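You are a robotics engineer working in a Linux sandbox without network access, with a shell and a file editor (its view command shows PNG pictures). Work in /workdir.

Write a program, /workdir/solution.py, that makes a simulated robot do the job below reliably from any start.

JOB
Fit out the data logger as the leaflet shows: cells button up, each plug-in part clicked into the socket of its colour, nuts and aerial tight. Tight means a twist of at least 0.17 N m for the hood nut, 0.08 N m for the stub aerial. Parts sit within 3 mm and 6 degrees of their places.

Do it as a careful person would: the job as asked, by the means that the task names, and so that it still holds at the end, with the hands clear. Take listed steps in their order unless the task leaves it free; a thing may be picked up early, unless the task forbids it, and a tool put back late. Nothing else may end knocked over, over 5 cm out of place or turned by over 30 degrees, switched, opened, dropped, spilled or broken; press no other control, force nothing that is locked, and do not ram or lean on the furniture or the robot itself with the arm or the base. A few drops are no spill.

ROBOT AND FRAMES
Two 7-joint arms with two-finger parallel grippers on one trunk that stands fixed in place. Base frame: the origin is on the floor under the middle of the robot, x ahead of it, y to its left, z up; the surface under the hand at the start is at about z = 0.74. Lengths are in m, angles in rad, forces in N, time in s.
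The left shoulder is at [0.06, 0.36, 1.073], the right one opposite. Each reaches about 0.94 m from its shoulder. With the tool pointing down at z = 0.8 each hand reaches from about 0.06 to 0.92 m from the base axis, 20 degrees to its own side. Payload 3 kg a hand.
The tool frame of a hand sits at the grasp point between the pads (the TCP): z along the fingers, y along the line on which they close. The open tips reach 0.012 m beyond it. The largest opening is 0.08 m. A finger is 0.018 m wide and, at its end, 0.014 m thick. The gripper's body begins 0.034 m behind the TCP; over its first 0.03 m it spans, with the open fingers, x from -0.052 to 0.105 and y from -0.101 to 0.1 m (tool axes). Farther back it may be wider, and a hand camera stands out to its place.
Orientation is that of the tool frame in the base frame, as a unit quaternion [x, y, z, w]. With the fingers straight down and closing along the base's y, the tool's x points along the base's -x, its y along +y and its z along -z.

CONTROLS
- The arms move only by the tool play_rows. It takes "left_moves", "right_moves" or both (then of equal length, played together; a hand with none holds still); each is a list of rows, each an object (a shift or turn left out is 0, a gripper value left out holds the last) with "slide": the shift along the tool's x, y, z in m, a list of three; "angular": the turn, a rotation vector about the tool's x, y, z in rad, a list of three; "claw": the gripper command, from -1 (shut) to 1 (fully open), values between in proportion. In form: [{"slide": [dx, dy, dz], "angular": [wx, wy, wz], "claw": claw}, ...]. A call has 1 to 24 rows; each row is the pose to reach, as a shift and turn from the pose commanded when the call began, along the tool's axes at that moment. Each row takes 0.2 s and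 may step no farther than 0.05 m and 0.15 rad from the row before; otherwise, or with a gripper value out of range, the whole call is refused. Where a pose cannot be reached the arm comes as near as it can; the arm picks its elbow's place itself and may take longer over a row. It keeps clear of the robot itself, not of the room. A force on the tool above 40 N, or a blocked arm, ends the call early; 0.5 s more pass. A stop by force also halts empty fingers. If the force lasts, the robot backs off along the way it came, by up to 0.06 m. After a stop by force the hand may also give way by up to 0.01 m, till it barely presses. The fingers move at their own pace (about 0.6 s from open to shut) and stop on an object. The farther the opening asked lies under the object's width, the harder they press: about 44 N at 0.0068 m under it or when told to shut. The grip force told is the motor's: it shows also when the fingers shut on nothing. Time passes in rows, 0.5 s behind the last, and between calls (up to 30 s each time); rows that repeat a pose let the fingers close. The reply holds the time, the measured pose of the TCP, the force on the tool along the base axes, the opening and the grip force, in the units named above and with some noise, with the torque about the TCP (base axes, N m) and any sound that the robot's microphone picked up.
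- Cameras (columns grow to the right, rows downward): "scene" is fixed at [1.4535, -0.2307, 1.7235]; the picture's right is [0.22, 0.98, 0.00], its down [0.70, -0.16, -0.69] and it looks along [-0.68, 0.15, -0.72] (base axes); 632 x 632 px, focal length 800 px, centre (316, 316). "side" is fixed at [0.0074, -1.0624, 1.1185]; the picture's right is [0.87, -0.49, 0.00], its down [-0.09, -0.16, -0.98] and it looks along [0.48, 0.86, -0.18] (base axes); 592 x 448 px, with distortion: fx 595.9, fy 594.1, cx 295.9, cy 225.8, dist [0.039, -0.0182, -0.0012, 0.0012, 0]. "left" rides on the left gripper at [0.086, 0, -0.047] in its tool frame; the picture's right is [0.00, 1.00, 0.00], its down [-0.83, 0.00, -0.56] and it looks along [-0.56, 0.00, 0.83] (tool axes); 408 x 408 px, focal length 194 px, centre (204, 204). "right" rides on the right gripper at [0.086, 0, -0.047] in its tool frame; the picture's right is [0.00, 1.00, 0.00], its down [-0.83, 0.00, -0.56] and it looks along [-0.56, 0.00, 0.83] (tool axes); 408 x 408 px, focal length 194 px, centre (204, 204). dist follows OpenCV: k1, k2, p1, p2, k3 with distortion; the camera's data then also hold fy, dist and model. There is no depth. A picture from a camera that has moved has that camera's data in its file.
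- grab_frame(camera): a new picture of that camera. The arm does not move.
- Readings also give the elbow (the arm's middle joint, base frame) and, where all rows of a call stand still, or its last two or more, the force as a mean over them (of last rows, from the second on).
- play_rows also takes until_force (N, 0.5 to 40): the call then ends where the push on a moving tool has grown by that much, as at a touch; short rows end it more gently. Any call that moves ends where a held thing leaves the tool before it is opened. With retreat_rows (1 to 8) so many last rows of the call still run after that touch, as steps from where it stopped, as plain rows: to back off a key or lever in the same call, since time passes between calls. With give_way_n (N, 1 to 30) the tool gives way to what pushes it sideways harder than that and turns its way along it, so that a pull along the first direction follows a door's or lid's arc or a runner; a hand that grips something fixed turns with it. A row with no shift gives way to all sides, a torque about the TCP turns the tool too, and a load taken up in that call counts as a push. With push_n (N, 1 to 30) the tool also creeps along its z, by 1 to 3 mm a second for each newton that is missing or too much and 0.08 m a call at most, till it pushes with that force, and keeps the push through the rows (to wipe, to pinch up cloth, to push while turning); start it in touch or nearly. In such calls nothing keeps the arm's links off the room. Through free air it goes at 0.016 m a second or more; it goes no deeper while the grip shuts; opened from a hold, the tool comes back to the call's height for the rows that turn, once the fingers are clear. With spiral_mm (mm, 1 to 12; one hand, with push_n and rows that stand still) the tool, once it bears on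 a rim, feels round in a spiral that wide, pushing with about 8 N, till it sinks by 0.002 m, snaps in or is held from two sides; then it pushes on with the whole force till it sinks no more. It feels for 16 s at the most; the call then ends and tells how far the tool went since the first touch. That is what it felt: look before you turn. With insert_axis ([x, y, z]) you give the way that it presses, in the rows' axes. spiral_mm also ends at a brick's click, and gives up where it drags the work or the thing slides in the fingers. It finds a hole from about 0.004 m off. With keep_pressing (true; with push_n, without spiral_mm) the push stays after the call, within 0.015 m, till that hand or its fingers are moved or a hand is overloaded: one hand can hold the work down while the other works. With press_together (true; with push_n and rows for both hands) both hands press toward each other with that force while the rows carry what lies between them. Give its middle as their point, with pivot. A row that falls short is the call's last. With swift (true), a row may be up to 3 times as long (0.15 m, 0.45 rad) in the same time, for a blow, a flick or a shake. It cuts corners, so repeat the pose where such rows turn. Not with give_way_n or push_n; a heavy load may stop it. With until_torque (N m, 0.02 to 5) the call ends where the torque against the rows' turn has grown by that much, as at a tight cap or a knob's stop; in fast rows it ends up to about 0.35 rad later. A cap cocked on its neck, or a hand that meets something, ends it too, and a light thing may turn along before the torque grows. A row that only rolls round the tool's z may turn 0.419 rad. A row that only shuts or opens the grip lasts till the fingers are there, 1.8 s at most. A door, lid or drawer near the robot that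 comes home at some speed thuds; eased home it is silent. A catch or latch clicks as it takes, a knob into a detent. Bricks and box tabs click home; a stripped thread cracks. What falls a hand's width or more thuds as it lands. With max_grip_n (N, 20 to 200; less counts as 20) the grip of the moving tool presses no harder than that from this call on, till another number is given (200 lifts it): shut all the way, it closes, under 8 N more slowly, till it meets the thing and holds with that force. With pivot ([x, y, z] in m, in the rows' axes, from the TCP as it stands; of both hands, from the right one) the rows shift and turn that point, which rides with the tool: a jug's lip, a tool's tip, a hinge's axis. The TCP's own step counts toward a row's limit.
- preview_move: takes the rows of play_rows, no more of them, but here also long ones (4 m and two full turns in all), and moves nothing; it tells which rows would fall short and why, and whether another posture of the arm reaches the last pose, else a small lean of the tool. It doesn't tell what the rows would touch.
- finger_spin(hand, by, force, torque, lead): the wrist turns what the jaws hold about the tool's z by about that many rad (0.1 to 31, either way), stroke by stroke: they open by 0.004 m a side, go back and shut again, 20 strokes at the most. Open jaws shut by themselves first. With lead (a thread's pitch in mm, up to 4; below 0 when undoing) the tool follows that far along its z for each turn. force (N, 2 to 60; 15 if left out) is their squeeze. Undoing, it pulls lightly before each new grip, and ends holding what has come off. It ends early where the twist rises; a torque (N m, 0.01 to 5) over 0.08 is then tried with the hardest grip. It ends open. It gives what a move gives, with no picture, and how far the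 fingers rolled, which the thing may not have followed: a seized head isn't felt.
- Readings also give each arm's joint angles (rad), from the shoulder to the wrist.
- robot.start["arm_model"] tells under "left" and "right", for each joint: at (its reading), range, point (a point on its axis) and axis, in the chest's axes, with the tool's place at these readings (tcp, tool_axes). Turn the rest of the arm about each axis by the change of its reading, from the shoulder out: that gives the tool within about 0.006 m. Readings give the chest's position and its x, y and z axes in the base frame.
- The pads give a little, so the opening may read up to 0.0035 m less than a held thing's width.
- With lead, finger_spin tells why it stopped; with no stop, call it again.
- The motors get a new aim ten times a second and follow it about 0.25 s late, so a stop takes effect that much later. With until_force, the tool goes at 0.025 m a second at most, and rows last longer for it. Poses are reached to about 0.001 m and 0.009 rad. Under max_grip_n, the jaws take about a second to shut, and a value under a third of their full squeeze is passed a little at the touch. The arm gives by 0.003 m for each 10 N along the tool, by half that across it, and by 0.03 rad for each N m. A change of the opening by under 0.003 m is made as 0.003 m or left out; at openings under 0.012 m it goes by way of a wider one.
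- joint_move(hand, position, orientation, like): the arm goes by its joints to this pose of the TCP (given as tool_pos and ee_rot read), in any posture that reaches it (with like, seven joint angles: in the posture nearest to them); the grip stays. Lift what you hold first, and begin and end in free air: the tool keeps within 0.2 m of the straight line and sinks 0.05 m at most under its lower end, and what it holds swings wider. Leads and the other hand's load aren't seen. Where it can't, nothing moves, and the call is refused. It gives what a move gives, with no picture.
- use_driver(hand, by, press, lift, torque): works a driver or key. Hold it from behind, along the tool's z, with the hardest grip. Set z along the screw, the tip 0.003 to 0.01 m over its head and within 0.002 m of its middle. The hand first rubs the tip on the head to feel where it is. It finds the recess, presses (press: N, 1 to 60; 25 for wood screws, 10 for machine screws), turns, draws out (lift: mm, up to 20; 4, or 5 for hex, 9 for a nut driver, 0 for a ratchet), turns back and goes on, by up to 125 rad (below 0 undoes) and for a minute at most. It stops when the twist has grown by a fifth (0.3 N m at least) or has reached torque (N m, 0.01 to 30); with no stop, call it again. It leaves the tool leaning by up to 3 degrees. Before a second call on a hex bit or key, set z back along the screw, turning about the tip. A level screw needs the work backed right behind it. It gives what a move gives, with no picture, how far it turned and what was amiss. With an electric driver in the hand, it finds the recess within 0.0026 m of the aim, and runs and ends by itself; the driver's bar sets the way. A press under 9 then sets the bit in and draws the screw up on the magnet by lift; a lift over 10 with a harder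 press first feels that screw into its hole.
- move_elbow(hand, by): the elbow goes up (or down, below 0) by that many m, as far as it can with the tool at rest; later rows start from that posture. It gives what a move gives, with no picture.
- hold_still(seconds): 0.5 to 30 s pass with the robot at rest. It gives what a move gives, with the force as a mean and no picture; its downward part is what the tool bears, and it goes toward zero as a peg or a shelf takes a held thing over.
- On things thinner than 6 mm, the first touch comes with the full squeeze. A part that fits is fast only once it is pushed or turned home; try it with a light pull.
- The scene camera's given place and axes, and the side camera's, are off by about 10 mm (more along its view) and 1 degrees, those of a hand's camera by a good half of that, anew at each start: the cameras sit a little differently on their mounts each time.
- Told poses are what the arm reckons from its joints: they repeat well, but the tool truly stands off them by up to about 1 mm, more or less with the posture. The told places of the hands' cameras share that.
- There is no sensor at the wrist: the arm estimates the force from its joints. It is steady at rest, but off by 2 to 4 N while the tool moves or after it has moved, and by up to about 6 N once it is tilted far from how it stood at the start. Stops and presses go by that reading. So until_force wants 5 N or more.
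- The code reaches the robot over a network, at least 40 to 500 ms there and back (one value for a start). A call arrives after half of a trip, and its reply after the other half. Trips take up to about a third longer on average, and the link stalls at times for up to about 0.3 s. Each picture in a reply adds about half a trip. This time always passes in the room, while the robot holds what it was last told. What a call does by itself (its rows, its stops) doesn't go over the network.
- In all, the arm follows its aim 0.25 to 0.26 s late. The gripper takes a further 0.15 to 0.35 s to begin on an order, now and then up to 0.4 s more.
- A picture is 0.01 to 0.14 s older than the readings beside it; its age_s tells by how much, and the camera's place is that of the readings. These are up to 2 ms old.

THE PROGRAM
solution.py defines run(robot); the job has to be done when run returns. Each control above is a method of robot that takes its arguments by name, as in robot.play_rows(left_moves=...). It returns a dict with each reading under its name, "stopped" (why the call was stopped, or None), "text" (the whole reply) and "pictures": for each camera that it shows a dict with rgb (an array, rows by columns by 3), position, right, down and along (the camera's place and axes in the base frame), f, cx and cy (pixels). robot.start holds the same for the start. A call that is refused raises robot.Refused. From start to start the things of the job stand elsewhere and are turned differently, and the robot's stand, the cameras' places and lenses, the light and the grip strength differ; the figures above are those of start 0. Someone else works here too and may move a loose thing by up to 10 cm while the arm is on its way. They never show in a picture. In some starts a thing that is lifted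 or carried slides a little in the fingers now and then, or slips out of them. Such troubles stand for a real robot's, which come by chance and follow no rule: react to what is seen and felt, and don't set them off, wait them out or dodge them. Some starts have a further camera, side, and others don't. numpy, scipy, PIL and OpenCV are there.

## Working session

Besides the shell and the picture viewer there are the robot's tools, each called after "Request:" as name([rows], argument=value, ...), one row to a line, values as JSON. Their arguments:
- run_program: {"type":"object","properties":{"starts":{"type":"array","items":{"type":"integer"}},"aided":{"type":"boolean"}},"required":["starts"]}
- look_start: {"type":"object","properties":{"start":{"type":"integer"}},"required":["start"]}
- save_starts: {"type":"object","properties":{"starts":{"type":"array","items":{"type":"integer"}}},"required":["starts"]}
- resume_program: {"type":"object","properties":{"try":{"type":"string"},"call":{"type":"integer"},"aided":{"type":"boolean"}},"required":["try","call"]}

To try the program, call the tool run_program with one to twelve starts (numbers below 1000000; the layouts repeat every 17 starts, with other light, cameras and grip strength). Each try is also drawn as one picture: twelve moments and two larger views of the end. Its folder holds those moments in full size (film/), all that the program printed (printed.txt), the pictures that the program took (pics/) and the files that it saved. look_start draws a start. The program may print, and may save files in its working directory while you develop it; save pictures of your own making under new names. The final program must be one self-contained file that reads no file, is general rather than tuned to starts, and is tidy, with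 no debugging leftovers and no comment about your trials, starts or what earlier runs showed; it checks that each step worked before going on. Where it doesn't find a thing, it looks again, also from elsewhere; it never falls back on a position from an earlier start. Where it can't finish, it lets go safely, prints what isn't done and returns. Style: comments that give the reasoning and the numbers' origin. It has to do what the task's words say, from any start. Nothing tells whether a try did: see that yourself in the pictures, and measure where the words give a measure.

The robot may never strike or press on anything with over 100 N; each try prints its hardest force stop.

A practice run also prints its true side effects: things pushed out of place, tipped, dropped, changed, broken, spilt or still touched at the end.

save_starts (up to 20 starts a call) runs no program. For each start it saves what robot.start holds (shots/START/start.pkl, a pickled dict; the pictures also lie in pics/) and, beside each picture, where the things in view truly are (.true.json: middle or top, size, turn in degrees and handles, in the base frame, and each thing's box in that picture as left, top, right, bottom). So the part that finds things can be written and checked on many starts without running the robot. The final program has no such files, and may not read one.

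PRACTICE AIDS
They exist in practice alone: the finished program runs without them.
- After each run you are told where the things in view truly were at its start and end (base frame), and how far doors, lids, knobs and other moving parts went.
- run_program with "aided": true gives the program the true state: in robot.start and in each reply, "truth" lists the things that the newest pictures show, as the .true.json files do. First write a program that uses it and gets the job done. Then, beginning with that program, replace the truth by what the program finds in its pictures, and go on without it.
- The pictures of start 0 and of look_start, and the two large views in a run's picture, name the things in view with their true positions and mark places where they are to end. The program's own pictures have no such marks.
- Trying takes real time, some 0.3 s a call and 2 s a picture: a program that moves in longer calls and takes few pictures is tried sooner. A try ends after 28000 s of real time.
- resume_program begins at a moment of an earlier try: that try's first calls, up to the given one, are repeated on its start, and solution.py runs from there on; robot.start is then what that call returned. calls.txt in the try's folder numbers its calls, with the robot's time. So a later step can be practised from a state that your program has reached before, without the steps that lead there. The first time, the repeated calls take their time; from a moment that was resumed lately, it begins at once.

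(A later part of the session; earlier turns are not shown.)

```bash
cd /workdir && cat src/f_calib.py src/g_search.py
```

```text
# ---------------------------------------------------------------- finding the kit

BASE_MATCH = 0.35   # the base matches its drawing by 0.4 to 0.7, other things by 0.25 at most
PAINT = dict(mat=(60, 75, 95), white=(150, 150, 145), black=(35, 35, 35), orange=(150, 80, 30),
             silver=(130, 130, 130))   # roughly how the base's materials show, in RGB


def relief(rgb):
    """Local contrast in brightness and in blueness, which the light hardly changes."""
    logs = np.log(rgb + 8)
    both = np.dstack([logs.mean(2), 1.5 * (logs[..., 2] - logs[..., 0])])
    return np.tanh(2 * (both - cv2.GaussianBlur(both, (0, 0), 7)))


def rough_kit(view):
    """Slides a drawing of the base over the picture, redrawn as from above; gives (match, pose)."""
    step, reach = 3 * MM, 160
    level = TABLE_Z + MAT_THICKNESS
    origin = np.array([0.65, 0.0]) - reach * step
    grid = np.dstack(np.meshgrid(*[np.arange(2 * reach)] * 2)) * step + origin
    pixels = view.project(np.dstack([grid, np.full(grid.shape[:2], level + 16 * MM)]))
    plan = sample(view.rgb, pixels)
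    plan = relief(plan) * view.within(pixels, 0)[..., None]
    best = (-1, None)
    for yaw in np.arange(-30, 31, 3) * DEG:
        drawing = np.full((121, 81, 3), PAINT["mat"], np.float32)
        for solid in BASE.solids:
            corners = carry(spin(yaw * Z), solid.upper)[:, :2] / step + (40, 60)
            cv2.fillConvexPoly(drawing, np.round(corners * 8).astype(np.int32),
                               PAINT[solid.colour], shift=3)
        match = cv2.matchTemplate(plan, relief(cv2.GaussianBlur(drawing, (0, 0), 1)), cv2.TM_CCOEFF_NORMED)
        _, top, _, corner = cv2.minMaxLoc(match)
        if top > best[0]:
            best = top, frame((*origin + step * np.add(corner, (40, 60)), level), turn(yaw * Z))
    return best


def rough_mount(arm, views):
    """Shifts the camera on the hand until the dark pads lie where they show in all the views."""
    grey = cv2.GaussianBlur(np.mean([np.log(v.rgb.mean(2) + 8) for v in views], 0), (0, 0), 1)
    view, pads = views[0], views[0].hand.shape
    seen, outline = pads.visible_edges(arm.mount[:3, 3])
    seen = seen[outline]
    outward = unit(pads.one[seen] + pads.other[seen]) * 0.8 * MM
    best = arm.mount
    for span, count in ((14 * MM, 15), (2 * MM, 9)):
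        shifts = np.array(list(itertools.product(np.linspace(-span, span, count), repeat=3)))
        inside, outside = (
            sample(grey, view.pixels((points - best[:3, 3] - shifts[:, None]) @ best[:3, :3]))
            for points in (pads.points[seen] - outward, pads.points[seen] + outward))
        best = shift(*shifts[np.tanh(2 * (outside - inside)).sum(1).argmax()]) @ best
    arm.mount = best


# ---------------------------------------------------------------- finding the loose parts

TONES = np.array([[1 / 3, 1 / 3, 1 / 3], [1, -1, 0], [-0.5, -0.5, 1]], np.float32)
NAMES = list(COLOURS)
# What else a surface of a colour may look like, in shade or with a gloss.
LOOKALIKES = {"white": ("silver",), "black": ("silver",), "green": ("white", "silver")}
EDGE_WORTH = 4 * MM   # a length of edge counts as much as a strip of colour this wide
CHANCE = np.random.default_rng(0)


def presence(kind):
    """The quality from which a part counts as seen.

    A bare place has about 0 and a part 0.3 to 0.6; a pale part on the pale table has half of that.
    """
    return 0.09 if kind.is_pale else 0.15


class Part(Thing):
    """A loose thing of a known kind."""

    def __init__(self, kind, pose):
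        super().__init__(kind.shape, pose)
        self.kind, self.name = kind, kind.name
        self.moves = 0     # how often it has been put down elsewhere
        self.quality = 0   # how clearly it showed last


class HeightMap:
    """The highest point over each square millimetre of the table."""

    ORIGIN, SIZE = np.array([0.1, -0.8]), np.array([1100, 1600])

    def __init__(self, kit, pieces, margin=0.0):
        """Each piece, given by its corners, grows by the margin sideways and by half of it upward."""
        self.heights = np.full(self.SIZE[::-1], kit[2, 3] - MAT_THICKNESS, np.float32)
        pieces = [carry(kit, MAT.corners)] + [corners + margin / 2 * Z for corners in pieces]
        for corners in sorted(pieces, key=lambda corners: corners[:, 2].max()):
            outline = cv2.convexHull(np.round((corners[:, :2] - self.ORIGIN) / MM).astype(np.int32))
            cv2.fillConvexPoly(self.heights, outline, corners[:, 2].max())
            if margin:
                cv2.polylines(self.heights, [outline], True, corners[:, 2].max(), round(2 * margin / MM))

    def under(self, points):
        cells = np.clip((points[..., :2] - self.ORIGIN) / MM + 0.5, 0, self.SIZE - 1).astype(int)
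        return self.heights[cells[..., 1], cells[..., 0]]

    def air(self, points):
        """How far the lowest of the points is above what lies under it."""
        return np.min(points[..., 2] - self.under(points), -1)


def misfit(tones, name):
    """Negative log-likelihood of each pixel under a colour: its own share, and the colour's breadth."""
    light, spread_of_light, *tint = COLOURS[name]
    depth = np.hypot(*tint)
    hue = np.array(tint, np.float32) / depth if depth else np.array([0, 1], np.float32)
    # Shading and gloss change how deep a colour is much more than its hue.
    sigmas = spread_of_light, 0.035 + 0.17 * depth, 0.025 + 0.06 * depth
    squares = (((tones[..., 0] - light) / sigmas[0]) ** 2
               + ((tones[..., 1:] @ hue - depth) / sigmas[1]) ** 2
               + ((tones[..., 1] * hue[1] - tones[..., 2] * hue[0]) / sigmas[2]) ** 2)
    return 4.5 * np.log1p(squares / 6).astype(np.float32), np.log(np.prod(sigmas))


class Evidence:
    """How much each pixel of a view speaks for (up to 1) or against (-1) each colour and edge."""

    def __init__(self, view, kit, known):
        self.view = view
        width, height = view.size
        pixels = np.dstack(np.meshgrid(np.arange(width), np.arange(height)))
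        camera = inverse(kit) @ view.camera
        rays = np.dstack([(pixels - view.centre) / view.f, np.ones((height, width))]) @ camera[:3, :3].T
        ground = camera[:3, 3] - rays * camera[2, 3] / np.minimum(rays[..., 2:], -1e-3)
        on_mat, on_table = MAT.gap(ground - 5 * MM * Z) < 0, TABLE.gap(ground - 15 * MM * Z) < 0
        hand = self.covered(view.hand.pieces())
        tones = self.tones(on_mat, on_table & ~hand & ~self.covered(pieces_of(known)))
        own, breadths = zip(*(misfit(tones, name) for name in NAMES))
        misfits = np.dstack(own) + np.float32(breadths)
        near = np.ones((7, 7), np.uint8)
        bare = np.minimum(misfits[..., NAMES.index("mat")] + 9 * cv2.erode(np.uint8(~on_mat), near),
                          misfits[..., NAMES.index("table")] + 9 * cv2.erode(np.uint8(on_mat), near))
        rival = np.minimum(bare, misfits[..., NAMES.index("white"):].min(2) + 2)
        # A pixel that suits a colour well says little against it, even if it suits the table better.
        self.colours = np.tanh(np.maximum(rival[..., None] - misfits, -0.7 * np.dstack(own)) / 2)
        # The structure tensor, scaled so that a clear edge gives 0.7 across itself, a blank -0.3.
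        dx, dy = (cv2.Sobel(tones, cv2.CV_32F, *order, scale=1 / 8) for order in ((1, 0), (0, 1)))
        tensor = np.dstack([np.sum(a * b, 2) for a, b in ((dx, dx), (dx, dy), (dy, dy))])
        tensor /= tensor[..., :1] + tensor[..., 2:] + 0.05 ** 2
        self.edges = cv2.GaussianBlur(tensor, (0, 0), 0.8) - np.float32([0.3, 0, 0.3])
        self.on_table = on_table
        self.weights = np.float32(~hand & view.within(pixels, 1)) * np.where(on_table, 1, 0.3)

    def tones(self, on_mat, on_ground):
        """The picture's tones with the camera's cast, the exposure and soft shadows taken out."""
        tones = np.log(self.view.rgb + 8) @ TONES.T
        expected = np.where(on_mat[..., None], np.delete(COLOURS["mat"], 1), 0)
        offsets, arm = (tones - expected).astype(np.float32), self.view.arm
        if arm.light is None:
            table = on_ground & ~on_mat
            arm.light = np.median(offsets[table if table.mean() > 0.02 else on_ground], 0)
        # The hood may hide most of the mat; its tint gives it away.
        on_ground = on_ground & np.all(abs(offsets - arm.light)[..., 1:] < (0.07, 0.11), 2)
        if on_ground.mean() > 0.1:
            arm.light = np.median(offsets[on_ground], 0)
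        offsets -= arm.light
        bare = on_ground & np.all(abs(offsets) < (0.5, 0.06, 0.08), 2)
        sums = np.dstack([offsets * bare[..., None], bare]).astype(np.float32)
        sums = cv2.GaussianBlur(cv2.resize(sums, (51, 51), interpolation=cv2.INTER_AREA), (0, 0), 3)
        shade = cv2.resize(sums[..., :3] / (sums[..., 3:] + 0.02), tones.shape[1::-1])
        return tones - arm.light - shade

    def covered(self, pieces):
        mask = np.zeros(self.view.size[::-1], np.uint8)
        for corners in pieces:
            cv2.fillConvexPoly(mask, self.view.outline(corners), 1)
        return cv2.dilate(mask, np.ones((5, 5), np.uint8)) > 0

    def explain(self, thing):
        """Where a known thing shows, its own colours and edges are no evidence for another."""
        solids = list(zip(thing.shape.solids, thing.pieces()))
        masks = {colour: self.covered(corners for solid, corners in solids if solid.colour == colour)
                 for colour in {solid.colour for solid, _ in solids}}
        if "clear" in masks:   # the hood's top hides its far walls
            masks["clear"] &= ~masks["white"]
        for colour, mask in masks.items():
            for name in (colour, *LOOKALIKES.get(colour, ("white", "silver", "black"))):
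                channel = self.colours[..., NAMES.index(name)]
                np.minimum(channel, 0, out=channel, where=mask)
            self.edges[mask & (self.weights > 0.4)] *= 0.5
            np.minimum(self.weights, 0.4, out=self.weights, where=mask)

    def lookup(self, pixels):
        """Flat indices of the pixels, and how much each of them counts."""
        column, row = np.moveaxis(np.clip(pixels + 0.5, 0, self.view.size - 1).astype(int), -1, 0)
        index = row * self.view.size[0] + column
        return index, self.weights.ravel()[index]

    def in_sight(self, points, screens):
        return ~np.any([screen.hides(points, self.view.eye) for screen in screens], 0)

    def score(self, shape, poses, screens):
        """For each pose: the area that speaks for the shape there, and all the area in sight.

        What the screens hide of the shape in the first pose counts in none.
        """
        view = self.view
        if not view.within(view.project(poses[:, :3, 3]), -60).any():
            return np.zeros((2, len(poses)))
        skins, areas, edges, lengths = shape.aspects
        local = inverse(view.camera) @ poses
        axes, places = local[:, :3, :3].transpose(0, 2, 1), local[:, None, :3, 3]
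        eyes = -(axes @ places.transpose(0, 2, 1))[..., 0] - shape.middle
        aspect = np.argmax(eyes @ DIRECTIONS.T, 1)
        skin, edge = skins[aspect], edges[aspect]
        index, seen = self.lookup(view.pixels(shape.skin[0][skin] @ axes + places))
        if screens:
            seen *= self.in_sight(carry(poses[0], shape.skin[0]), screens)[skin]
        colour = self.colours.reshape(-1, len(NAMES))[index, shape.skin[3][skin]]
        total, whole = (areas[aspect] * np.sum(seen * value, 1) for value in (colour, 1))
        points = shape.points[edge] @ axes + places
        pixels = view.pixels(points)
        u, v = np.moveaxis(unit(view.pixels(points + 0.1 * MM * shape.tangents[edge] @ axes) - pixels), -1, 0)
        index, seen = self.lookup(pixels)
        if screens:
            seen *= self.in_sight(carry(poses[0], shape.points), screens)[edge]
        xx, xy, yy = np.moveaxis(self.edges.reshape(-1, 3)[index], -1, 0)
        across = xx * v * v - 2 * xy * u * v + yy * u * u
        worth = lengths[aspect] * EDGE_WORTH
        nearness = 0.2 / max(np.linalg.norm(eyes.mean(0)), 0.1)
        return nearness * np.array([total + worth * np.sum(seen * across, 1),
                                    whole + worth * np.sum(seen, 1)])


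def frames(places, axes):
    poses = np.tile(np.eye(4), (len(places), 1, 1))
    poses[:, :3, 3], poses[:, :3, :3] = places, axes
    return poses


def all_nudged(poses, steps):
    return frames(poses[..., :3, 3] + steps[:, :3],
                  Rotation.from_rotvec(steps[:, 3:]).as_matrix() @ poses[..., :3, :3])


def apart(places, spacing):
    """The places without those that lie near an earlier one."""
    return [place for i, place in enumerate(places)
            if np.all(np.linalg.norm(places[:i, :2] - place[:2], axis=1) > spacing)]


class Search:
    """Looks for parts in several views at once, among known things.

    No part lies lower than the floor. The roof is the top of all that is known: a part may lie on
    that, or stand in a cup or holder below it, but it hardly floats above it.
    """

    def __init__(self, views, kit, known, floor):
        self.views, self.kit, self.known = views, kit, list(known)
        self.grounds = floor, HeightMap(kit, pieces_of(thing for thing in known if thing.shape is not LEAFLET))
        self.evidence = [Evidence(view, kit, known) for view in views]

    def score(self, shape, poses, screens=()):
        return sum(evidence.score(shape, poses, screens) for evidence in self.evidence)

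    def quality(self, part, screens=(), scrap=300 * MM ** 2):
        """The share of what shows of the part that speaks for it; less where only a scrap shows."""
        total, whole = self.score(part.kind.sign, part.pose[None], screens)[:, 0]
        return total / (whole + (2500 * MM ** 2 if part.kind.is_large else scrap))

    def blobs(self, kind, colour, height, ground, middle, reach):
        """Places at a height over the ground where the views agree on a colour, best first."""
        steps = [np.arange(-r, r, 3 * MM) for r in np.broadcast_to(reach, 2)]
        points = np.dstack([*np.meshgrid(*steps), np.zeros((len(steps[1]), len(steps[0])))]) + middle
        points[..., 2] = ground.under(points) + height
        votes, voters = 0, 0
        for evidence in self.evidence:
            index, seen = evidence.lookup(evidence.view.project(points))
            votes += seen * evidence.colours.reshape(-1, len(NAMES))[index, NAMES.index(colour)]
            voters += seen
        votes = np.maximum(votes / (voters + 1.5), 0)
        # The leaflet shows all the parts too, and the things aside may have their colours.
        on_plan = carry(inverse(self.kit), points) * (1, 1, 0) - 8 * MM * Z
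        votes[LEAFLET.solids[0].gap(on_plan) < 0] = 0
        if kind is not HOOD:
            votes[ASIDE.gap(on_plan) < 60 * MM] = 0
        votes = cv2.GaussianBlur(votes, (0, 0), 12 if kind is BOARD else 1.3)
        peaks = (votes > 0.04) & (votes == cv2.dilate(votes, np.ones((9, 9))))
        return points[peaks][np.argsort(-votes[peaks])]

    def airs(self, kind, poses):
        """How high each pose lies above the floor and above the roof."""
        points = kind.sign.bulk @ poses[:, :3, :3].transpose(0, 2, 1) + poses[:, None, :3, 3]
        return [ground.air(points) - kind.perch for ground in self.grounds]

    def merit(self, kind, poses, falling=0):
        """Scores poses after lifting them out of the floor, or dropping them to floor (1) or roof (2).

        A part that leans or floats needs something under it, which is rare: that costs a share.
        """
        floor, roof = self.airs(kind, poses)
        sink = np.choose(falling, [np.minimum(floor, 0), floor, roof])
        poses[:, 2, 3] -= sink
        leaning = np.minimum(kind.lean(poses[:, 2, :3]) / (20 * DEG), 1)
        floating = np.maximum(roof - sink, 0) / (20 * MM)
        return self.score(kind.sign, poses)[0] * (1 - 0.12 * np.minimum(leaning + floating, 4))

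    def climb(self, kind, poses):
        """Improves the best few poses by ever smaller random steps; gives the best."""
        floor, roof = self.airs(kind, poses)
        falling = np.repeat((1, 2), (len(poses), np.sum(roof < floor - 2 * MM)))
        poses = np.vstack([poses, poses[roof < floor - 2 * MM]])
        scores, climbers, radius = self.merit(kind, poses, falling), [], kind.sign.radius
        for _ in range(5):   # five that differ in attitude by 40 degrees or more
            climbers.append(poses[scores.argmax()])
            scores[np.einsum("nij,ij->n", poses[:, :3, :3], climbers[-1][:3, :3]) > 2.5] = -np.inf
        climbers, count = np.array(climbers), 42
        sigmas = np.r_[[0.2 * radius] * 2, 3 * MM, [0.02 if kind.is_large else 0.25] * 2, 0.2]
        for size in np.geomspace(1, 2.5 * MM / radius, 16 if kind.is_large else 10):
            steps = CHANCE.normal(size=(len(climbers) * count, 6)) * size * sigmas
            steps[CHANCE.random(len(steps)) < 0.5, 3:5] = 0
            steps[::count] = 0
            tried = all_nudged(np.repeat(climbers, count, 0), steps)
            falling = np.resize((0, 1, 0, 1, 0, 2), len(tried))
            scores = self.merit(kind, tried, falling).reshape(-1, count)
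            climbers = tried[scores.argmax(1) + count * np.arange(len(scores))]
            climbers = climbers[np.argsort(-scores.max(1))[:5 if size > 0.4 else 2]]
        return climbers[0]

    def around(self, kind, place):
        """The best pose of a kind near a place, trying each way that it can lie."""
        fine = 2 if kind is BOARD else 1   # being long and narrow, it has to be met more exactly
        attitudes = [turn(yaw * Z) @ rest for rest in kind.rests for yaw in np.arange(0, 360, 20 / fine) * DEG
                     if yaw == 0 or not (kind.is_round and abs(rest[2, 2]) > 0.99)]
        steps = np.linspace(-0.5, 0.5, 4 * fine + 1)
        offsets = np.array([(x, y, 0) for x in steps for y in steps if np.hypot(x, y) < 0.6])
        places = place + offsets * kind.sign.radius
        return self.climb(kind, frames(np.repeat(places, len(attitudes), 0),
                                       np.tile(attitudes, (len(places), 1, 1))))

    def candidates(self, kind, wanted, middle, reach):
        """Likely poses for so many parts of a kind.

        Black has many false leads. A pale part may hardly show against the table, so it is also
        sought higher up, against what lies behind it, and beside every black tongue.
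        """
        clues = [(kind.colour, kind.perch + 8 * MM)]
        clues += [(kind.colour, 22 * MM), ("black", 6 * MM)] * kind.is_pale
        count = 3 if kind.is_large else 4 if kind.is_pale else 8 if kind.colour == "black" else wanted + 1
        places = np.vstack([self.blobs(kind, *clue, ground, middle, reach)[:count]
                            for ground in self.grounds for clue in clues])
        return [Part(kind, self.around(kind, place)) for place in apart(places, 8 * MM)]

    def find(self, kinds, middle, reach, phantoms=()):
        """Finds a part for each of the kinds; the clearest are taken first and then explained away.

        The board and the hood bear the others' colours, so they come first. Colours leave no doubt,
        black things differ in shape, pale ones come last. Phantoms proved not to be there before.
        """
        def rank(kind):
            return 0 if kind.is_large else 3 if kind.is_pale else 2 if kind.colour == "black" else 1

        for evidence in self.evidence:
            evidence.weights *= evidence.on_table   # the room beyond the table has all colours
            for thing in self.known:
                evidence.explain(thing)
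        found, wanted = [], list(kinds)
        for _, group in itertools.groupby(sorted(dict.fromkeys(kinds), key=rank), rank):
            tried = [part for kind in group for part in self.candidates(kind, kinds.count(kind), middle, reach)]
            while tried := [part for part in tried if part.kind in wanted]:
                part = tried.pop(np.argmax([self.merit(part.kind, part.pose[None])[0] for part in tried]))
                part.quality = self.quality(part)
                if part.quality > presence(part.kind) and not any(
                        old.kind is part.kind and distance(old.pose, part.pose) < 8 * MM for old in phantoms):
                    self.polish(part)
                    found.append(part)
                    wanted.remove(part.kind)
        return found

    def polish(self, part):
        """Fits a found part to the edges, lying flat if it nearly does, and adds it to the known."""
        kind = part.kind
        fit_edges(part, self.views, leeway(3, 10), self.known, (5, 3, 2) if kind.is_large else (2, 1.5))
        if kind.lean(part.pose[2, :3]) < (2 if kind is HOOD else 7) * DEG:
            part.pose = levelled(kind, part.pose)
            fit_edges(part, self.views, leeway(2, (0.1, 0.1, 10)), self.known, (1.5,))
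        self.known.append(part)
        for evidence in self.evidence:
            evidence.explain(part)

    def track(self, part, shifts, turns, axes=np.eye(3)):
        """Follows a part that may be off by so many mm and degrees; gives its quality there."""
        anchor, prior, scrap = part.pose, leeway(shifts, turns, axes), 50 * MM ** 2
        scatter, best = np.linalg.cholesky(np.linalg.inv(prior)), np.zeros(6)
        for size in (1.5, 0.7, 0.3):
            steps = best + np.vstack([np.zeros(6), CHANCE.normal(size=(300, 6)) @ scatter.T * size])
            totals, wholes = self.score(part.kind.sign, all_nudged(anchor, steps), self.known)
            best = steps[np.argmax(totals / (wholes[0] + scrap) - 0.008 * np.sum(steps @ prior * steps, 1))]
        part.pose = nudged(anchor, best)
        fit_edges(part, self.views, prior, self.known, anchor=anchor)
        part.quality = self.quality(part, self.known, scrap)
        return part.quality


def levelled(kind, pose):
    """The pose turned about its origin into the nearest way of lying still."""
    up = pose[2, :3]
    ups = [sign * rest[2] for rest in kind.rests for sign in (1, -1)]
    if kind.is_round:
        ups = [unit(up * (1, 1, 0)) * np.hypot(*rest[2, :2]) + rest[2, 2] * Z for rest in kind.rests]
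    return pose @ frame(axes=swing(max(ups, key=lambda other: other @ up), up))
```

```bash
cd /workdir && cat src/h_plans.py
```

```text
# ---------------------------------------------------------------- planning grasps

MARGINS = np.array([1.5, 3, 5, 10]) * MM
# What a plan is charged for clearing none, one, ... or all of the margins.
CROWDING = (np.inf, 3, 1, 0.3, 0)
EXCHANGE = np.array([0.42, 0.0, 0.87])   # between the shoulders, where both wrists move freely


@lru_cache(maxsize=None)
def hand_points(opening):
    """Points over the front and sides of the hand, at an opening in whole millimetres."""
    solids = hand_shape(10 * opening).solids + HAND_BACK.solids
    skin = [row[:3] for solid in solids
            for row in solid.skin(3 * MM if solid.radius < 20 * MM else 8 * MM) if row[5] > -0.5]
    return np.vstack([skin, *(solid.corners for solid in solids)])


def hand_at(pose, opening):
    return carry(pose, hand_points(round(opening / MM)))


class Room:
    """Where a hand may go: everything on the table, grown by each of MARGINS.

    Hands come and go straight up and down, so a pose that is clear has a clear way to it.
    """

    def __init__(self, kit, things):
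        pieces = pieces_of([*things, Thing(SURROUNDINGS, kit)])
        self.maps = [HeightMap(kit, pieces, margin) for margin in MARGINS]

    def crowding(self, points):
        cleared = itertools.takewhile(lambda heights: heights.air(points) > 1 * MM, self.maps)
        return CROWDING[len(list(cleared))]

    def lift(self, points):
        """How far the points have to rise to be well clear; below 0 if they are."""
        return 8 * MM - self.maps[-1].air(points)


def awkwardness(arm, pose):
    """What a pose costs an arm: turning its wrist far, and reaching into the other's side."""
    across = -arm.side * pose[1, 3]
    joints = arm.solve(pose) if across < 0.27 and pose[2, 3] < HIGHEST - 20 * MM else None
    if joints is None:
        return np.inf
    return 0.15 * abs(joints[6] + 0.4) + 6 * max(0, across - 0.05) + max(0, 1.1 - joints[3])


class Grasp:
    """A way to take hold of a part; hold is the part's pose in the tool frame afterwards.

    The fingers may close by the slack further than the width: the pads give, and a round part
    sinks into their groove.
    """

    def __init__(self, part, pose, width, opening, hold, cost, slack=4 * MM):
        self.part, self.pose, self.hold, self.cost = part, pose, hold, cost
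        self.width, self.opening, self.slack = width, opening, slack


def clears(part, hand, opening):
    """Whether the open hand, as it comes down, stays off the very part that it is to take."""
    back, corners = inverse(part.pose), part.shape.corners
    for height in (0, 6 * MM, 14 * MM):
        points = hand_at(back @ shift(z=height) @ hand, opening)
        points = points[np.all((points > corners.min(0) - MM) & (points < corners.max(0) + MM), 1)]
        if len(points) and part.shape.gap(points).min() < 0.7 * MM:
            return False
    return True


def closings(part, widths):
    """The part's axes that pads can close along, if it were turned so; with the width there."""
    pose, kind = part.pose, part.kind
    if not kind.is_round:
        spins = [pose]
    elif abs(pose[2, 2]) > 0.95:
        spins = [pose @ spin(angle * Z) for angle in np.arange(0, 180, 15) * DEG]
    else:
        level = unit(np.cross(Z, pose[:3, 2]))
        spins = [frame(pose[:3, 3], np.transpose([level, np.cross(pose[:3, 2], level), pose[:3, 2]]))]
    for spun, index, sign in itertools.product(spins, range(3), (1, -1)):
        if widths[index] and abs(spun[2, index]) < 0.72:
            yield spun, sign * spun[:3, index], widths[index]


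def closing_hand(closing, pitch, roll=0.0):
    """The axes of a downward hand that closes along a direction, leaning by so much."""
    return turn((heading(closing) - 90 * DEG) * Z) @ turn(pitch * Y) @ turn(roll * X) @ DOWN


def fine_choices(kind, role):
    """Small variations of a grasp, cheapest first: (cost, the part's place between the pads, play)."""
    # How far beyond the TCP the part lies: best in the pads' groove, but the tips must clear the floor.
    if kind.is_large:
        depths = {0: 0, 1.5: 0.5, 3: 1, 4.5: 2}
    else:
        depths = {0: 0, 1.5: 0.5} if role == "fit" else {3: 0, 5.5: 0.1, 7.4: 0.3, 9: 2}
    sideways = (0, 4, -4, 7, -7) if role == "move" and not kind.is_large else (0,)
    return sorted(((charge + abs(aside) / 7 + 0.7 * (play < 9), np.array([aside, 0, depth]) * MM, play * MM)
                   for (depth, charge), aside, play in itertools.product(depths.items(), sideways, (9, 5))),
                  key=lambda choice: choice[0])


def grasps(part, role, room):
    """The grasps in a role that the room leaves free."""
    kind, choices = part.kind, fine_choices(part.kind, role)
    if role == "fit" and part.pose[2, 2] < np.cos((35 if kind.is_large else 10) * DEG):
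        return
    # Leaning gives reach and room. The camera keeps the hand from leaning far to its side, and a
    # lean across the jaws turns the part with it, which only the board may need.
    pitches = (0, 15, -15, 30, -25, 40) if role != "fit" or kind.is_large else (0,)
    rolls = (0, 5, -5, 10, -10) if kind is BOARD else (0,)
    for point, widths in kind.holds[role]:
        for (pose, closing, width), pitch, roll in itertools.product(closings(part, widths), pitches, rolls):
            axes = closing_hand(closing, pitch * DEG, roll * DEG)
            # The pads square the part up as they close.
            squared = axes.T @ swing(closing, axes[:, 1]) @ pose[:3, :3]
            axis, best = squared[:, 2], None
            if role == "give" and axis[2] < -0.3:
                continue
            # A hand that closes on the foot must pass the wider body above it.
            widest = width + 4 * MM * (role == "give" and not kind.is_round)
            for cost, at, play in choices:
                cost += abs(pitch) / 30 + abs(roll) / 5 + 8 * abs(point[1]) + 0.5 * (width == widths[2])
                if best and cost >= best.cost:
                    break
                if role == "give":
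                    at = at + axis * (FINGER_HALF * abs(axis[0]) + FINGER_REACH * max(axis[2], 0) - at @ axis)
                hand, opening = frame(carry(pose, point) - axes @ at, axes), widest + play
                cost += room.crowding(hand_at(hand, opening)) if opening <= WIDEST else np.inf
                if cost < (best.cost if best else np.inf) and clears(part, hand, opening):
                    best = Grasp(part, hand, width, opening, frame(at - squared @ point, squared), cost)
            if best:
                yield best


def odd_grasps(part, room):
    """Grasps on whatever stands free of a part that is hemmed in, found by trying at random."""
    points, normals = carry(part.pose, part.shape.skin[0]), part.shape.skin[1] @ part.pose[:3, :3].T
    for index in CHANCE.choice(np.flatnonzero(abs(normals[:, 2]) < 0.72), 6000):
        skew, pitch, roll = CHANCE.normal(size=3) * (10, 20, 12) * DEG
        axes = closing_hand(turn(skew * Z) @ normals[index] * CHANCE.choice((1, -1)), pitch, roll)
        local = (points - points[index]) @ axes + CHANCE.uniform((-9, 0, 0), (9, 0, 9)) * MM
        between = np.flatnonzero((abs(local[:, 0]) < FINGER_HALF) & (abs(local[:, 2] - 2 * MM) < 8 * MM))
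        across = local[between, 1]
        touches = [between[across > across.max() - MM], between[across < across.min() + MM]]
        front, back = (local[touch].mean(0) for touch in touches)
        facings = [normals[touch].mean(0) @ axes * sign for touch, sign in zip(touches, (1, -1))]
        # Friction holds where the two touches face each other to within about 25 degrees.
        slant = max(angle_between(direction, Y) for direction in (*facings, front - back))
        width = across.max() - across.min()
        opening, centre = width + CHANCE.choice((5, 9)) * MM, (front + back) / 2
        if slant > 25 * DEG or width < 5 * MM or opening > WIDEST:
            continue
        hand = frame(points[index] + axes @ (centre * Y - local[index]), axes)
        hold = inverse(hand) @ part.pose
        lever = np.linalg.norm(carry(hold, part.shape.middle) - centre * (1, 0, 1))
        cost = (np.hypot(pitch, roll) / (30 * DEG) + slant / (10 * DEG) + lever / (10 * MM)
                + max(0, centre[2] / MM - 6) + abs(centre[0]) / (5 * MM) + 0.7 * (opening < width + 7 * MM)
                + room.crowding(hand_at(hand, opening)))
        if cost < np.inf and clears(part, hand, opening):
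            yield Grasp(part, hand, width, opening, hold, cost, slack=width - 4 * MM)


def seatings(kind, seat):
    """The poses in which a part sits rightly in its seat."""
    step = 15 if kind.is_round else 360 if kind is BOARD else 180
    return [seat @ spin(angle * DEG * Z) for angle in range(0, 360, step)]


def placing(arm, kind, hold, width, seat, room):
    """The cheapest way for a hand with this hold to seat its part: (cost, the part's pose)."""
    options = [(room.crowding(hand_at(pose @ inverse(hold), width + 6 * MM)), pose)
               for pose in seatings(kind, seat)]
    options = [(cost + awkwardness(arm, pose @ inverse(hold)), pose) for cost, pose in options if cost < np.inf]
    return min(options, key=lambda option: option[0], default=(np.inf, None))


def hands_gap(giver_opening, relative, taker_opening):
    """The least gap between the hands while the taker comes in along its fingers."""
    points = np.vstack([hand_at(relative @ shift(z=-back * MM), taker_opening) for back in (0, 12, 30)])
    points = points[np.linalg.norm(points, axis=1) < 0.17]
    return min(hand_shape(10 * round(giver_opening / MM)).gap(points).min(), HAND_BACK.gap(points).min())


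class Handover:
    """Where the giver offers a part, and the grasp with which the taker takes it there."""

    def __init__(self, offer, grasp):
        self.offer, self.grasp = offer, grasp


def handover(giver, kind, hold, width, seat, room):
    """Plans how a part held by its foot passes to the other hand; None if it can't."""
    taker, best = giver.rig.other(giver), None
    point, widths = kind.holds["fit"][0]
    firm = widths.max()
    for angle in np.arange(0, 360, 90 if kind.is_round else 180) * DEG:
        taken = inverse(frame(point, turn(angle * Z) @ DOWN))
        relative = hold @ inverse(taken)
        gap = hands_gap(width, relative, firm + 12 * MM)
        if gap < 2.5 * MM:
            continue
        cost = 1 + max(0, 6 - gap / MM) / 4 + placing(taker, kind, taken, firm, seat, room)[0]
        # The hands point toward each other along y, and as far downward as they can.
        level = swing(Z - relative[:3, 2], -giver.side * Y)
        options = [turn(roll * Y) @ level for roll in np.arange(0, 360, 15) * DEG]
        for axes in sorted(options, key=lambda axes: axes[2] @ (Z + relative[:3, 2] - 0.1 * X))[:8]:
            offer = frame(EXCHANGE, axes)
            points = np.vstack([hand_at(offer, width), hand_at(offer @ relative, firm)])
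            offer[2, 3] += max(0, room.lift(points) + 10 * MM)
            total = cost + awkwardness(giver, offer) + awkwardness(taker, offer @ relative)
            if total < (best.grasp.cost if best else np.inf):
                best = Handover(offer, Grasp(None, offer @ relative, firm, firm + 12 * MM, taken, total))
                break
    return best


class Plan:
    """Which arm takes a part, how, and what for.

    The role is to "fit" it, to "give" it to the other hand, to "move" it to a better place, or to
    "free" it for that by an odd grasp. A plan without an arm stands for there being none.
    """

    def __init__(self, arm=None, grasp=None, role=None, cost=np.inf):
        self.arm, self.grasp, self.role, self.cost = arm, grasp, role, cost


def sequel(arm, grasp, role, seat, room):
    """What it costs to bring the part from this grasp into its seat."""
    task = arm, grasp.part.kind, grasp.hold, grasp.width, seat, room
    if role == "give":
        passing = handover(*task)
        return passing.grasp.cost if passing else np.inf
    return placing(*task)[0] if role == "fit" else 0


def best_plan(arms, part, roles, room, seat):
    """The cheapest plan for a part; roles maps each that may be used to what is charged for it."""
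    best = Plan()
    for role, charge in roles.items():
        if charge >= best.cost:
            continue
        options, sequels = odd_grasps(part, room) if role == "free" else grasps(part, role, room), {}
        for grasp, arm in itertools.product(sorted(options, key=lambda grasp: grasp.cost), arms):
            if charge + grasp.cost >= best.cost:
                break
            cost = charge + grasp.cost + awkwardness(arm, grasp.pose)
            # Holds that are nearly the same have the same sequel.
            key = arm, np.round(grasp.hold[:3] / (0.05, 0.05, 0.05, 4 * MM)).astype(int).tobytes()
            if cost < best.cost and key not in sequels:
                sequels[key] = sequel(arm, grasp, role, seat, room)
            if cost + sequels.get(key, 0) < best.cost:
                best = Plan(arm, grasp, role, cost + sequels[key])
    return best


def parking(arm, kit, room):
    """The hand's pose to put its part down: in front of the mat, clear of the rest, in both arms' reach."""
    kind, hold, table = arm.held.kind, arm.hold, kit[2, 3] - MAT_THICKNESS
    ring = np.array([35 * MM * turn(angle * Z) @ X for angle in np.arange(0, 360, 45) * DEG] + [np.zeros(3)])
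    spots = sorted(((kit[0, 3] - back, y, 0) for back in (0.19, 0.24, 0.29) for y in np.arange(-0.18, 0.23, 0.03)),
                   key=lambda spot: np.hypot(spot[0] - 0.46, spot[1] - 0.05))
    as_held = frame(axes=(arm.pose @ hold)[:3, :3])
    for attitude in (levelled(kind, as_held), as_held):
        # The board keeps its way round. A lying part is best taken again with its head to the front left.
        lead, wish = (X, 0) if abs(attitude[2, 2]) > 0.7 else (Z, 45 * DEG)
        first = wish - heading(attitude[:3, :3] @ lead)
        lowest = min(carry(attitude, kind.shape.corners)[:, 2].min(),
                     hand_at(attitude @ inverse(hold), arm.width + 10 * MM)[:, 2].min())
        for spot, more in itertools.product(spots, (0, 30, -30, 60, -60, 90, -90, 135, -135, 180)):
            pose = shift(z=table - lowest) @ frame(spot) @ spin((first + more * DEG) * Z) @ attitude
            hand, around = pose @ inverse(hold), carry(pose, kind.shape.bulk) + ring[:, None]
            if (room.maps[0].under(around).max() < table + 2 * MM and awkwardness(arm, hand) < np.inf
                    and room.crowding(hand_at(shift(z=3 * MM) @ hand, arm.width + 10 * MM)) < 1):
                return hand
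    raise Trouble(f"there is no free place for the {kind.name}")
```

```bash
cd /workdir && cat src/i_shop.py
```

```text
# ---------------------------------------------------------------- the workplace

class Step:
    """One part to fit: its seat in its host's frame (mm), and how far above that it first may touch."""

    def __init__(self, kind, host, place, entry, yaw=0, name=None):
        self.kind, self.host, self.entry, self.name = kind, host, entry * MM, name or kind.name
        self.seat = frame(np.array(place) * MM, turn(yaw * DEG * Z))
        self.clicks = host is BOARD


# In the leaflet's order. The base's floor is 8 mm high, its rails 20 mm, the hood's top 73 mm.
STEPS = ([Step(CELL, None, (*at, 34), 14, name=f"cell {i + 1}") for i, at in enumerate(CUPS)]
         + [Step(CANISTER, None, (*RING, 26), 11), Step(BOARD, None, (-32, 0, 20), 6)]
         + [Step(kind, BOARD, (SOCKET_X, SOCKETS[kind.colour][0],
                               SOCKET_TOP - TONGUE - kind.shape.corners[:, 2].min() / MM), TONGUE, 90)
            for kind in PLUGS + MODULES]
         + [Step(HOOD, None, (0, 0, 8), 15)]
         + [Step(NUT, None, (*at, 83.5), 12, name=f"nut {i + 1}") for i, at in enumerate(STUDS)]
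         + [Step(AERIAL, HOOD, (0, 0, 82.4 + 33), 10)])


class Workshop:
    """What the robot knows of the table, and how it looks and moves there."""

    def __init__(self, robot):
        self.rig = Rig(robot)
        self.arms = self.rig.arms
        self.base = None
        self.loose, self.fitted = [], []   # the fitted parts are in the order of STEPS
        self.gone = []       # parts that have left their places and are yet to be looked for
        self.phantoms = []   # parts that proved not to be where they seemed

    @property
    def kit(self):
        return self.base.pose

    def things(self, without=()):
        """Everything that is known to stand on the table."""
        fixed = [Thing(shape, self.kit) for shape in (HOLDERS, RACK, LEAFLET)]
        return [thing for thing in [self.base, *fixed, *self.fitted, *self.loose] if thing not in without]

    def room(self, without=()):
        return Room(self.kit, self.things(without) + self.gone)

    def search(self, views, sought=(), also=()):
        if not views:
            raise Trouble("no hand can look there")
        known = self.things(sought)
        for index, part in enumerate(self.fitted):
            if part.kind is HOOD and part in known:   # what it covers explains nothing in a picture
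                known = self.things([*sought, self.base, *self.fitted[:index]])
        floors = [carry(self.kit, solid.corners) for solid in BASE.solids[:1] + RACK.solids]
        floors += [part.pieces()[0] for part in known if isinstance(part, Part) and part.kind.is_large]
        return Search(views, self.kit, known + list(also), HeightMap(self.kit, floors))

    # ------------------------------------------------------------ moving

    def travel(self, arm, goal, opening=None):
        """Takes a hand to the goal, after sending the other aside if that may be in the way."""
        other = self.rig.other(arm)
        nearest = max(other.side * arm.pose[1, 3], other.side * goal[1, 3])
        # A hand is 0.2 m wide, and its forearm needs room too.
        if not other.held and other.side * other.pose[1, 3] < min(nearest + 0.36, 0.45):
            self.rest(other)
        self.carry_over(arm, goal, opening)

    def carry_over(self, arm, goal, opening=None):
        """Swings to the goal; if the robot refuses that, by a detour or higher up."""
        upright = hand_pose(goal[:3, 3] + (0, 0.05 * arm.side, 0.05), lean_and_yaw(goal)[1])
        for detour, spare in ((None, 0), (upright, 0), (self.rest_pose(arm), 0), (None, 0.04), (None, 0.09)):
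            if detour is not None:
                with suppress(NoWay):
                    self.hop(arm, detour)
            with suppress(Refusal):
                return self.hop(arm, goal, opening, spare)
        raise NoWay(f"every move of the {arm.name} arm was refused")

    def hop(self, arm, goal, opening=None, spare=0.0):
        """Goes up, across and down to the goal, high enough to clear everything on the way."""
        first, last = self.route(arm, goal, opening, spare)
        if distance(first, arm.pose) > 1 * MM:
            arm.move(first)
        if opening is not None:
            arm.open(opening)
        if not is_near(last, arm.pose, 2 * MM):
            arm.swing_to(last)
        if distance(last, goal) > 1 * MM:
            arm.feel_to(goal)

    def route(self, arm, goal, opening, spare):
        """The ends of a swing, so high above the hand and the goal that its whole arc is clear."""
        ends, room, shares = [arm.pose, goal], self.room(), np.linspace(0, 1, 40)
        points = hand_at(np.eye(4), max(arm.width, opening or 0))
        if arm.held:
            points = np.vstack([points, carry(arm.hold, arm.held.shape.bulk)])
        for _ in range(8):
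            first, last = (arm.solve(end) for end in ends)
            if last is None:
                break
            postures = np.linspace(arm.read("joint angles") if first is None else first, last, len(shares))
            poses = [arm.forward(joints)[0] for joints in postures]
            # Where the arm's present posture stands in for the first end's, that lies higher.
            higher = (ends[0][2, 3] - poses[0][2, 3]) * (1 - shares) * (first is None)
            lifts = np.array([room.lift(carry(pose, points)) for pose in poses]) + spare - higher
            if max(pose[2, 3] for pose in poses + ends) > max(HIGHEST, arm.pose[2, 3] + 10 * MM):
                break
            if lifts.max() < 0:
                return ends
            # Each end rises by what is missing near it.
            ends = [shift(z=np.max((lifts + 4 * MM) * np.minimum(2 * near, 1), initial=0)) @ end
                    for end, near in zip(ends, (1 - shares, shares))]
        raise NoWay(f"the {arm.name} arm has no clear way")

    @staticmethod
    def rest_pose(arm):
        return hand_pose((0.34, 0.47 * arm.side, 1.0))

    def rest(self, arm):
        self.carry_over(arm, self.rest_pose(arm), None if arm.held else WIDEST)

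    # ------------------------------------------------------------ looking

    def look(self, arm):
        self.rig.call("hold_still", seconds=0.5)   # the arm is still settling when a move returns
        return View(arm, self.rig.robot.grab_frame(camera=arm.name)["pictures"][arm.name])

    def view_of(self, arm, target, eye, yaw=None):
        """Looks at the target from the eye, or from an easier place; gives one view or none."""
        room = self.room()
        yaws = np.arange(-180, 180, 30) * DEG if yaw is None else [yaw]
        now = arm.wound_yaw(arm.pose)
        easier = arm.shoulder + 0.4 * unit((eye - arm.shoulder) * (1, 1, 0)) - 0.03 * Z - eye
        for retreat in np.arange(0, min(np.linalg.norm(easier), 0.3), 0.03):
            options = []
            for turned, pitch in itertools.product(yaws, np.array([30, 15, 0, -15, -30]) * DEG):
                pose = hand_pose((0, 0, 0), turned, pitch)
                pose[:3, 3] = eye + retreat * unit(easier) - (pose @ arm.mount)[:3, 3]
                x, y, depth = carry(inverse(pose @ arm.mount), target)
                # The fingers fill the picture from 0.3 of the focal length below its middle.
                if abs(x) < 0.65 * depth and -0.7 * depth < y < 0.12 * depth:
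                    cost = np.hypot(x, y + 0.2 * depth) / depth + abs(pitch) + abs(arm.wound_yaw(pose) - now)
                    options.append((cost, pose))
            for _, pose in sorted(options, key=lambda option: option[0]):
                if room.lift(hand_at(pose, WIDEST)) < -8 * MM and awkwardness(arm, pose) < np.inf:
                    with suppress(NoWay):
                        self.travel(arm, pose, WIDEST)
                        return [self.look(arm)]
                    break
        return []

    def look_round(self, part, scale=1.0):
        """Views of a part's place from three sides, at so many times the nearest useful distance."""
        target = carry(part.pose, part.kind.sign.middle)
        arm, scale = self.arms[int(target[1] < 0)], scale + 0.6 * part.kind.is_large
        return [view for offset in ((-0.06, 0.06, 0.125), (0.03, 0, 0.135), (-0.06, -0.06, 0.125))
                for view in self.view_of(arm, target, target + scale * np.array(offset))]

    def tour(self, arm, stops, jitter):
        """Views of places given in the kit's frame."""
        targets = [carry(self.kit, (x + jitter, y + jitter, 0)) for x, y in stops]
        return [view for target in targets
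                for view in self.view_of(arm, target, target + (-0.08 + 2 * jitter, 0, 0.23), 0)]

    def find_base(self):
        """Finds the base roughly: from where the hands are, or else from above other places."""
        for place in (None, (0.55, 0.25), (0.55, 0.45), (0.4, 0.15), (0.65, 0.35)):
            for arm in self.arms:
                if place:
                    arm.swing_to(hand_pose((place[0], arm.side * place[1], 1.07), pitch=10 * DEG))
                match, pose = rough_kit(self.look(arm))
                if match > BASE_MATCH:
                    self.base = Thing(BASE, pose)
                    return
        raise Trouble("the logger's base is nowhere to be seen")

    def calibrate(self, arm):
        """Finds how the camera truly sits on the hand, from views of the base with the wrist turned."""
        for height in (0.22, 0.25, 0.28):
            views, middle = [], self.base.place
            for yaw in np.array([-100, -50, 50, 0]) * DEG * arm.side:
                views += self.view_of(arm, middle, middle + height * Z - 0.07 * turn(yaw * Z) @ X, yaw)
            if len(views) >= 3:
                rough_mount(arm, views)
                match, pose = max(map(rough_kit, views), key=lambda found: found[0])
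                base = Thing(BASE, pose)
                if match > BASE_MATCH and fit_mount(arm, base, views) < 0.6:   # a right fit leaves 0.3 px
                    self.base = base
                    return views
        raise Trouble(f"the {arm.name} camera can't be calibrated")

    def missing(self):
        """The kinds of the parts that are still to fit and not known to be anywhere."""
        kinds = [step.kind for step in STEPS[len(self.fitted):]]
        for part in self.loose + [arm.held for arm in self.arms if arm.held]:
            kinds.remove(part.kind)
        return kinds

    def gather(self, views, middle, reach):
        """Books the missing parts that show in the views; a faint one has to pass a closer look."""
        for _ in range(4):
            if not self.missing():
                return
            found = self.search(views).find(self.missing(), middle, reach, self.phantoms)
            if not found:
                return
            self.loose += found
            for part in found:
                if part.quality < 0.28:
                    self.inspect(part)

    def survey(self, views=()):
        """Looks all over the table for the missing parts; then farther round, and from elsewhere."""
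        left, right = self.arms
        views = list(views)
        for jitter in (0, 0.04, -0.04):
            if not self.missing():
                return
            views += self.tour(left, [(0.05, 0.3), (-0.05, 0.24), (0.1, 0.03), (-0.17, 0.05)], jitter)
            views += self.tour(right, [(-0.13, -0.18), (0.02, -0.18), (0.17, -0.2), (0.17, -0.36),
                                       (0.02, -0.37), (-0.13, -0.37)], jitter)
            if jitter:
                views += self.tour(right, [(-0.27, -0.4), (-0.27, -0.18), (0, -0.04)], jitter)
                views += self.tour(left, [(0, 0.1), (-0.27, 0.1), (-0.22, 0.3)], jitter)
            self.gather(views, carry(self.kit, (-0.04, -0.04, 0)), (0.33, 0.49))
            views = views[-6:]
        if self.missing():
            self.phantoms.clear()   # one of them may have been there after all

    def seek_gone(self):
        """Looks for each part that has gone round the place where it would have landed."""
        while self.gone:
            part = self.gone[0]
            air = HeightMap(self.kit, pieces_of(self.things())).air(carry(part.pose, part.shape.bulk))
            part.pose = shift(z=-max(air, 0)) @ part.pose
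            views = self.look_round(part, 1.7)
            self.gone.remove(part)
            self.gather(views, part.place, 0.15)

    def inspect(self, part):
        """Takes a close look at a part and its neighbours. Gives the views; none if it is not there."""
        views, target = self.look_round(part), carry(part.pose, part.kind.sign.middle)
        near = [part] + [other for other in self.loose if other is not part and not other.kind.is_large
                         and distance(other.pose, part.pose) < 70 * MM]
        found, seen = self.search(views, near).find([other.kind for other in near], target, 90 * MM), []
        for other, new in sorted(itertools.product(near, found), key=lambda two: distance(two[0].pose, two[1].pose)):
            if new.kind is other.kind and other not in seen and new not in seen:
                other.pose, other.quality = new.pose, new.quality
                seen += [other, new]
        # A part in a cup or a socket is mostly hidden, which only tracking allows for.
        if part in seen or self.search(views, [part]).track(part, 2, 3) > 1.5 * presence(part.kind):
            return views
        self.loose.remove(part)
        self.phantoms.append(Part(part.kind, part.pose))
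        return []
```

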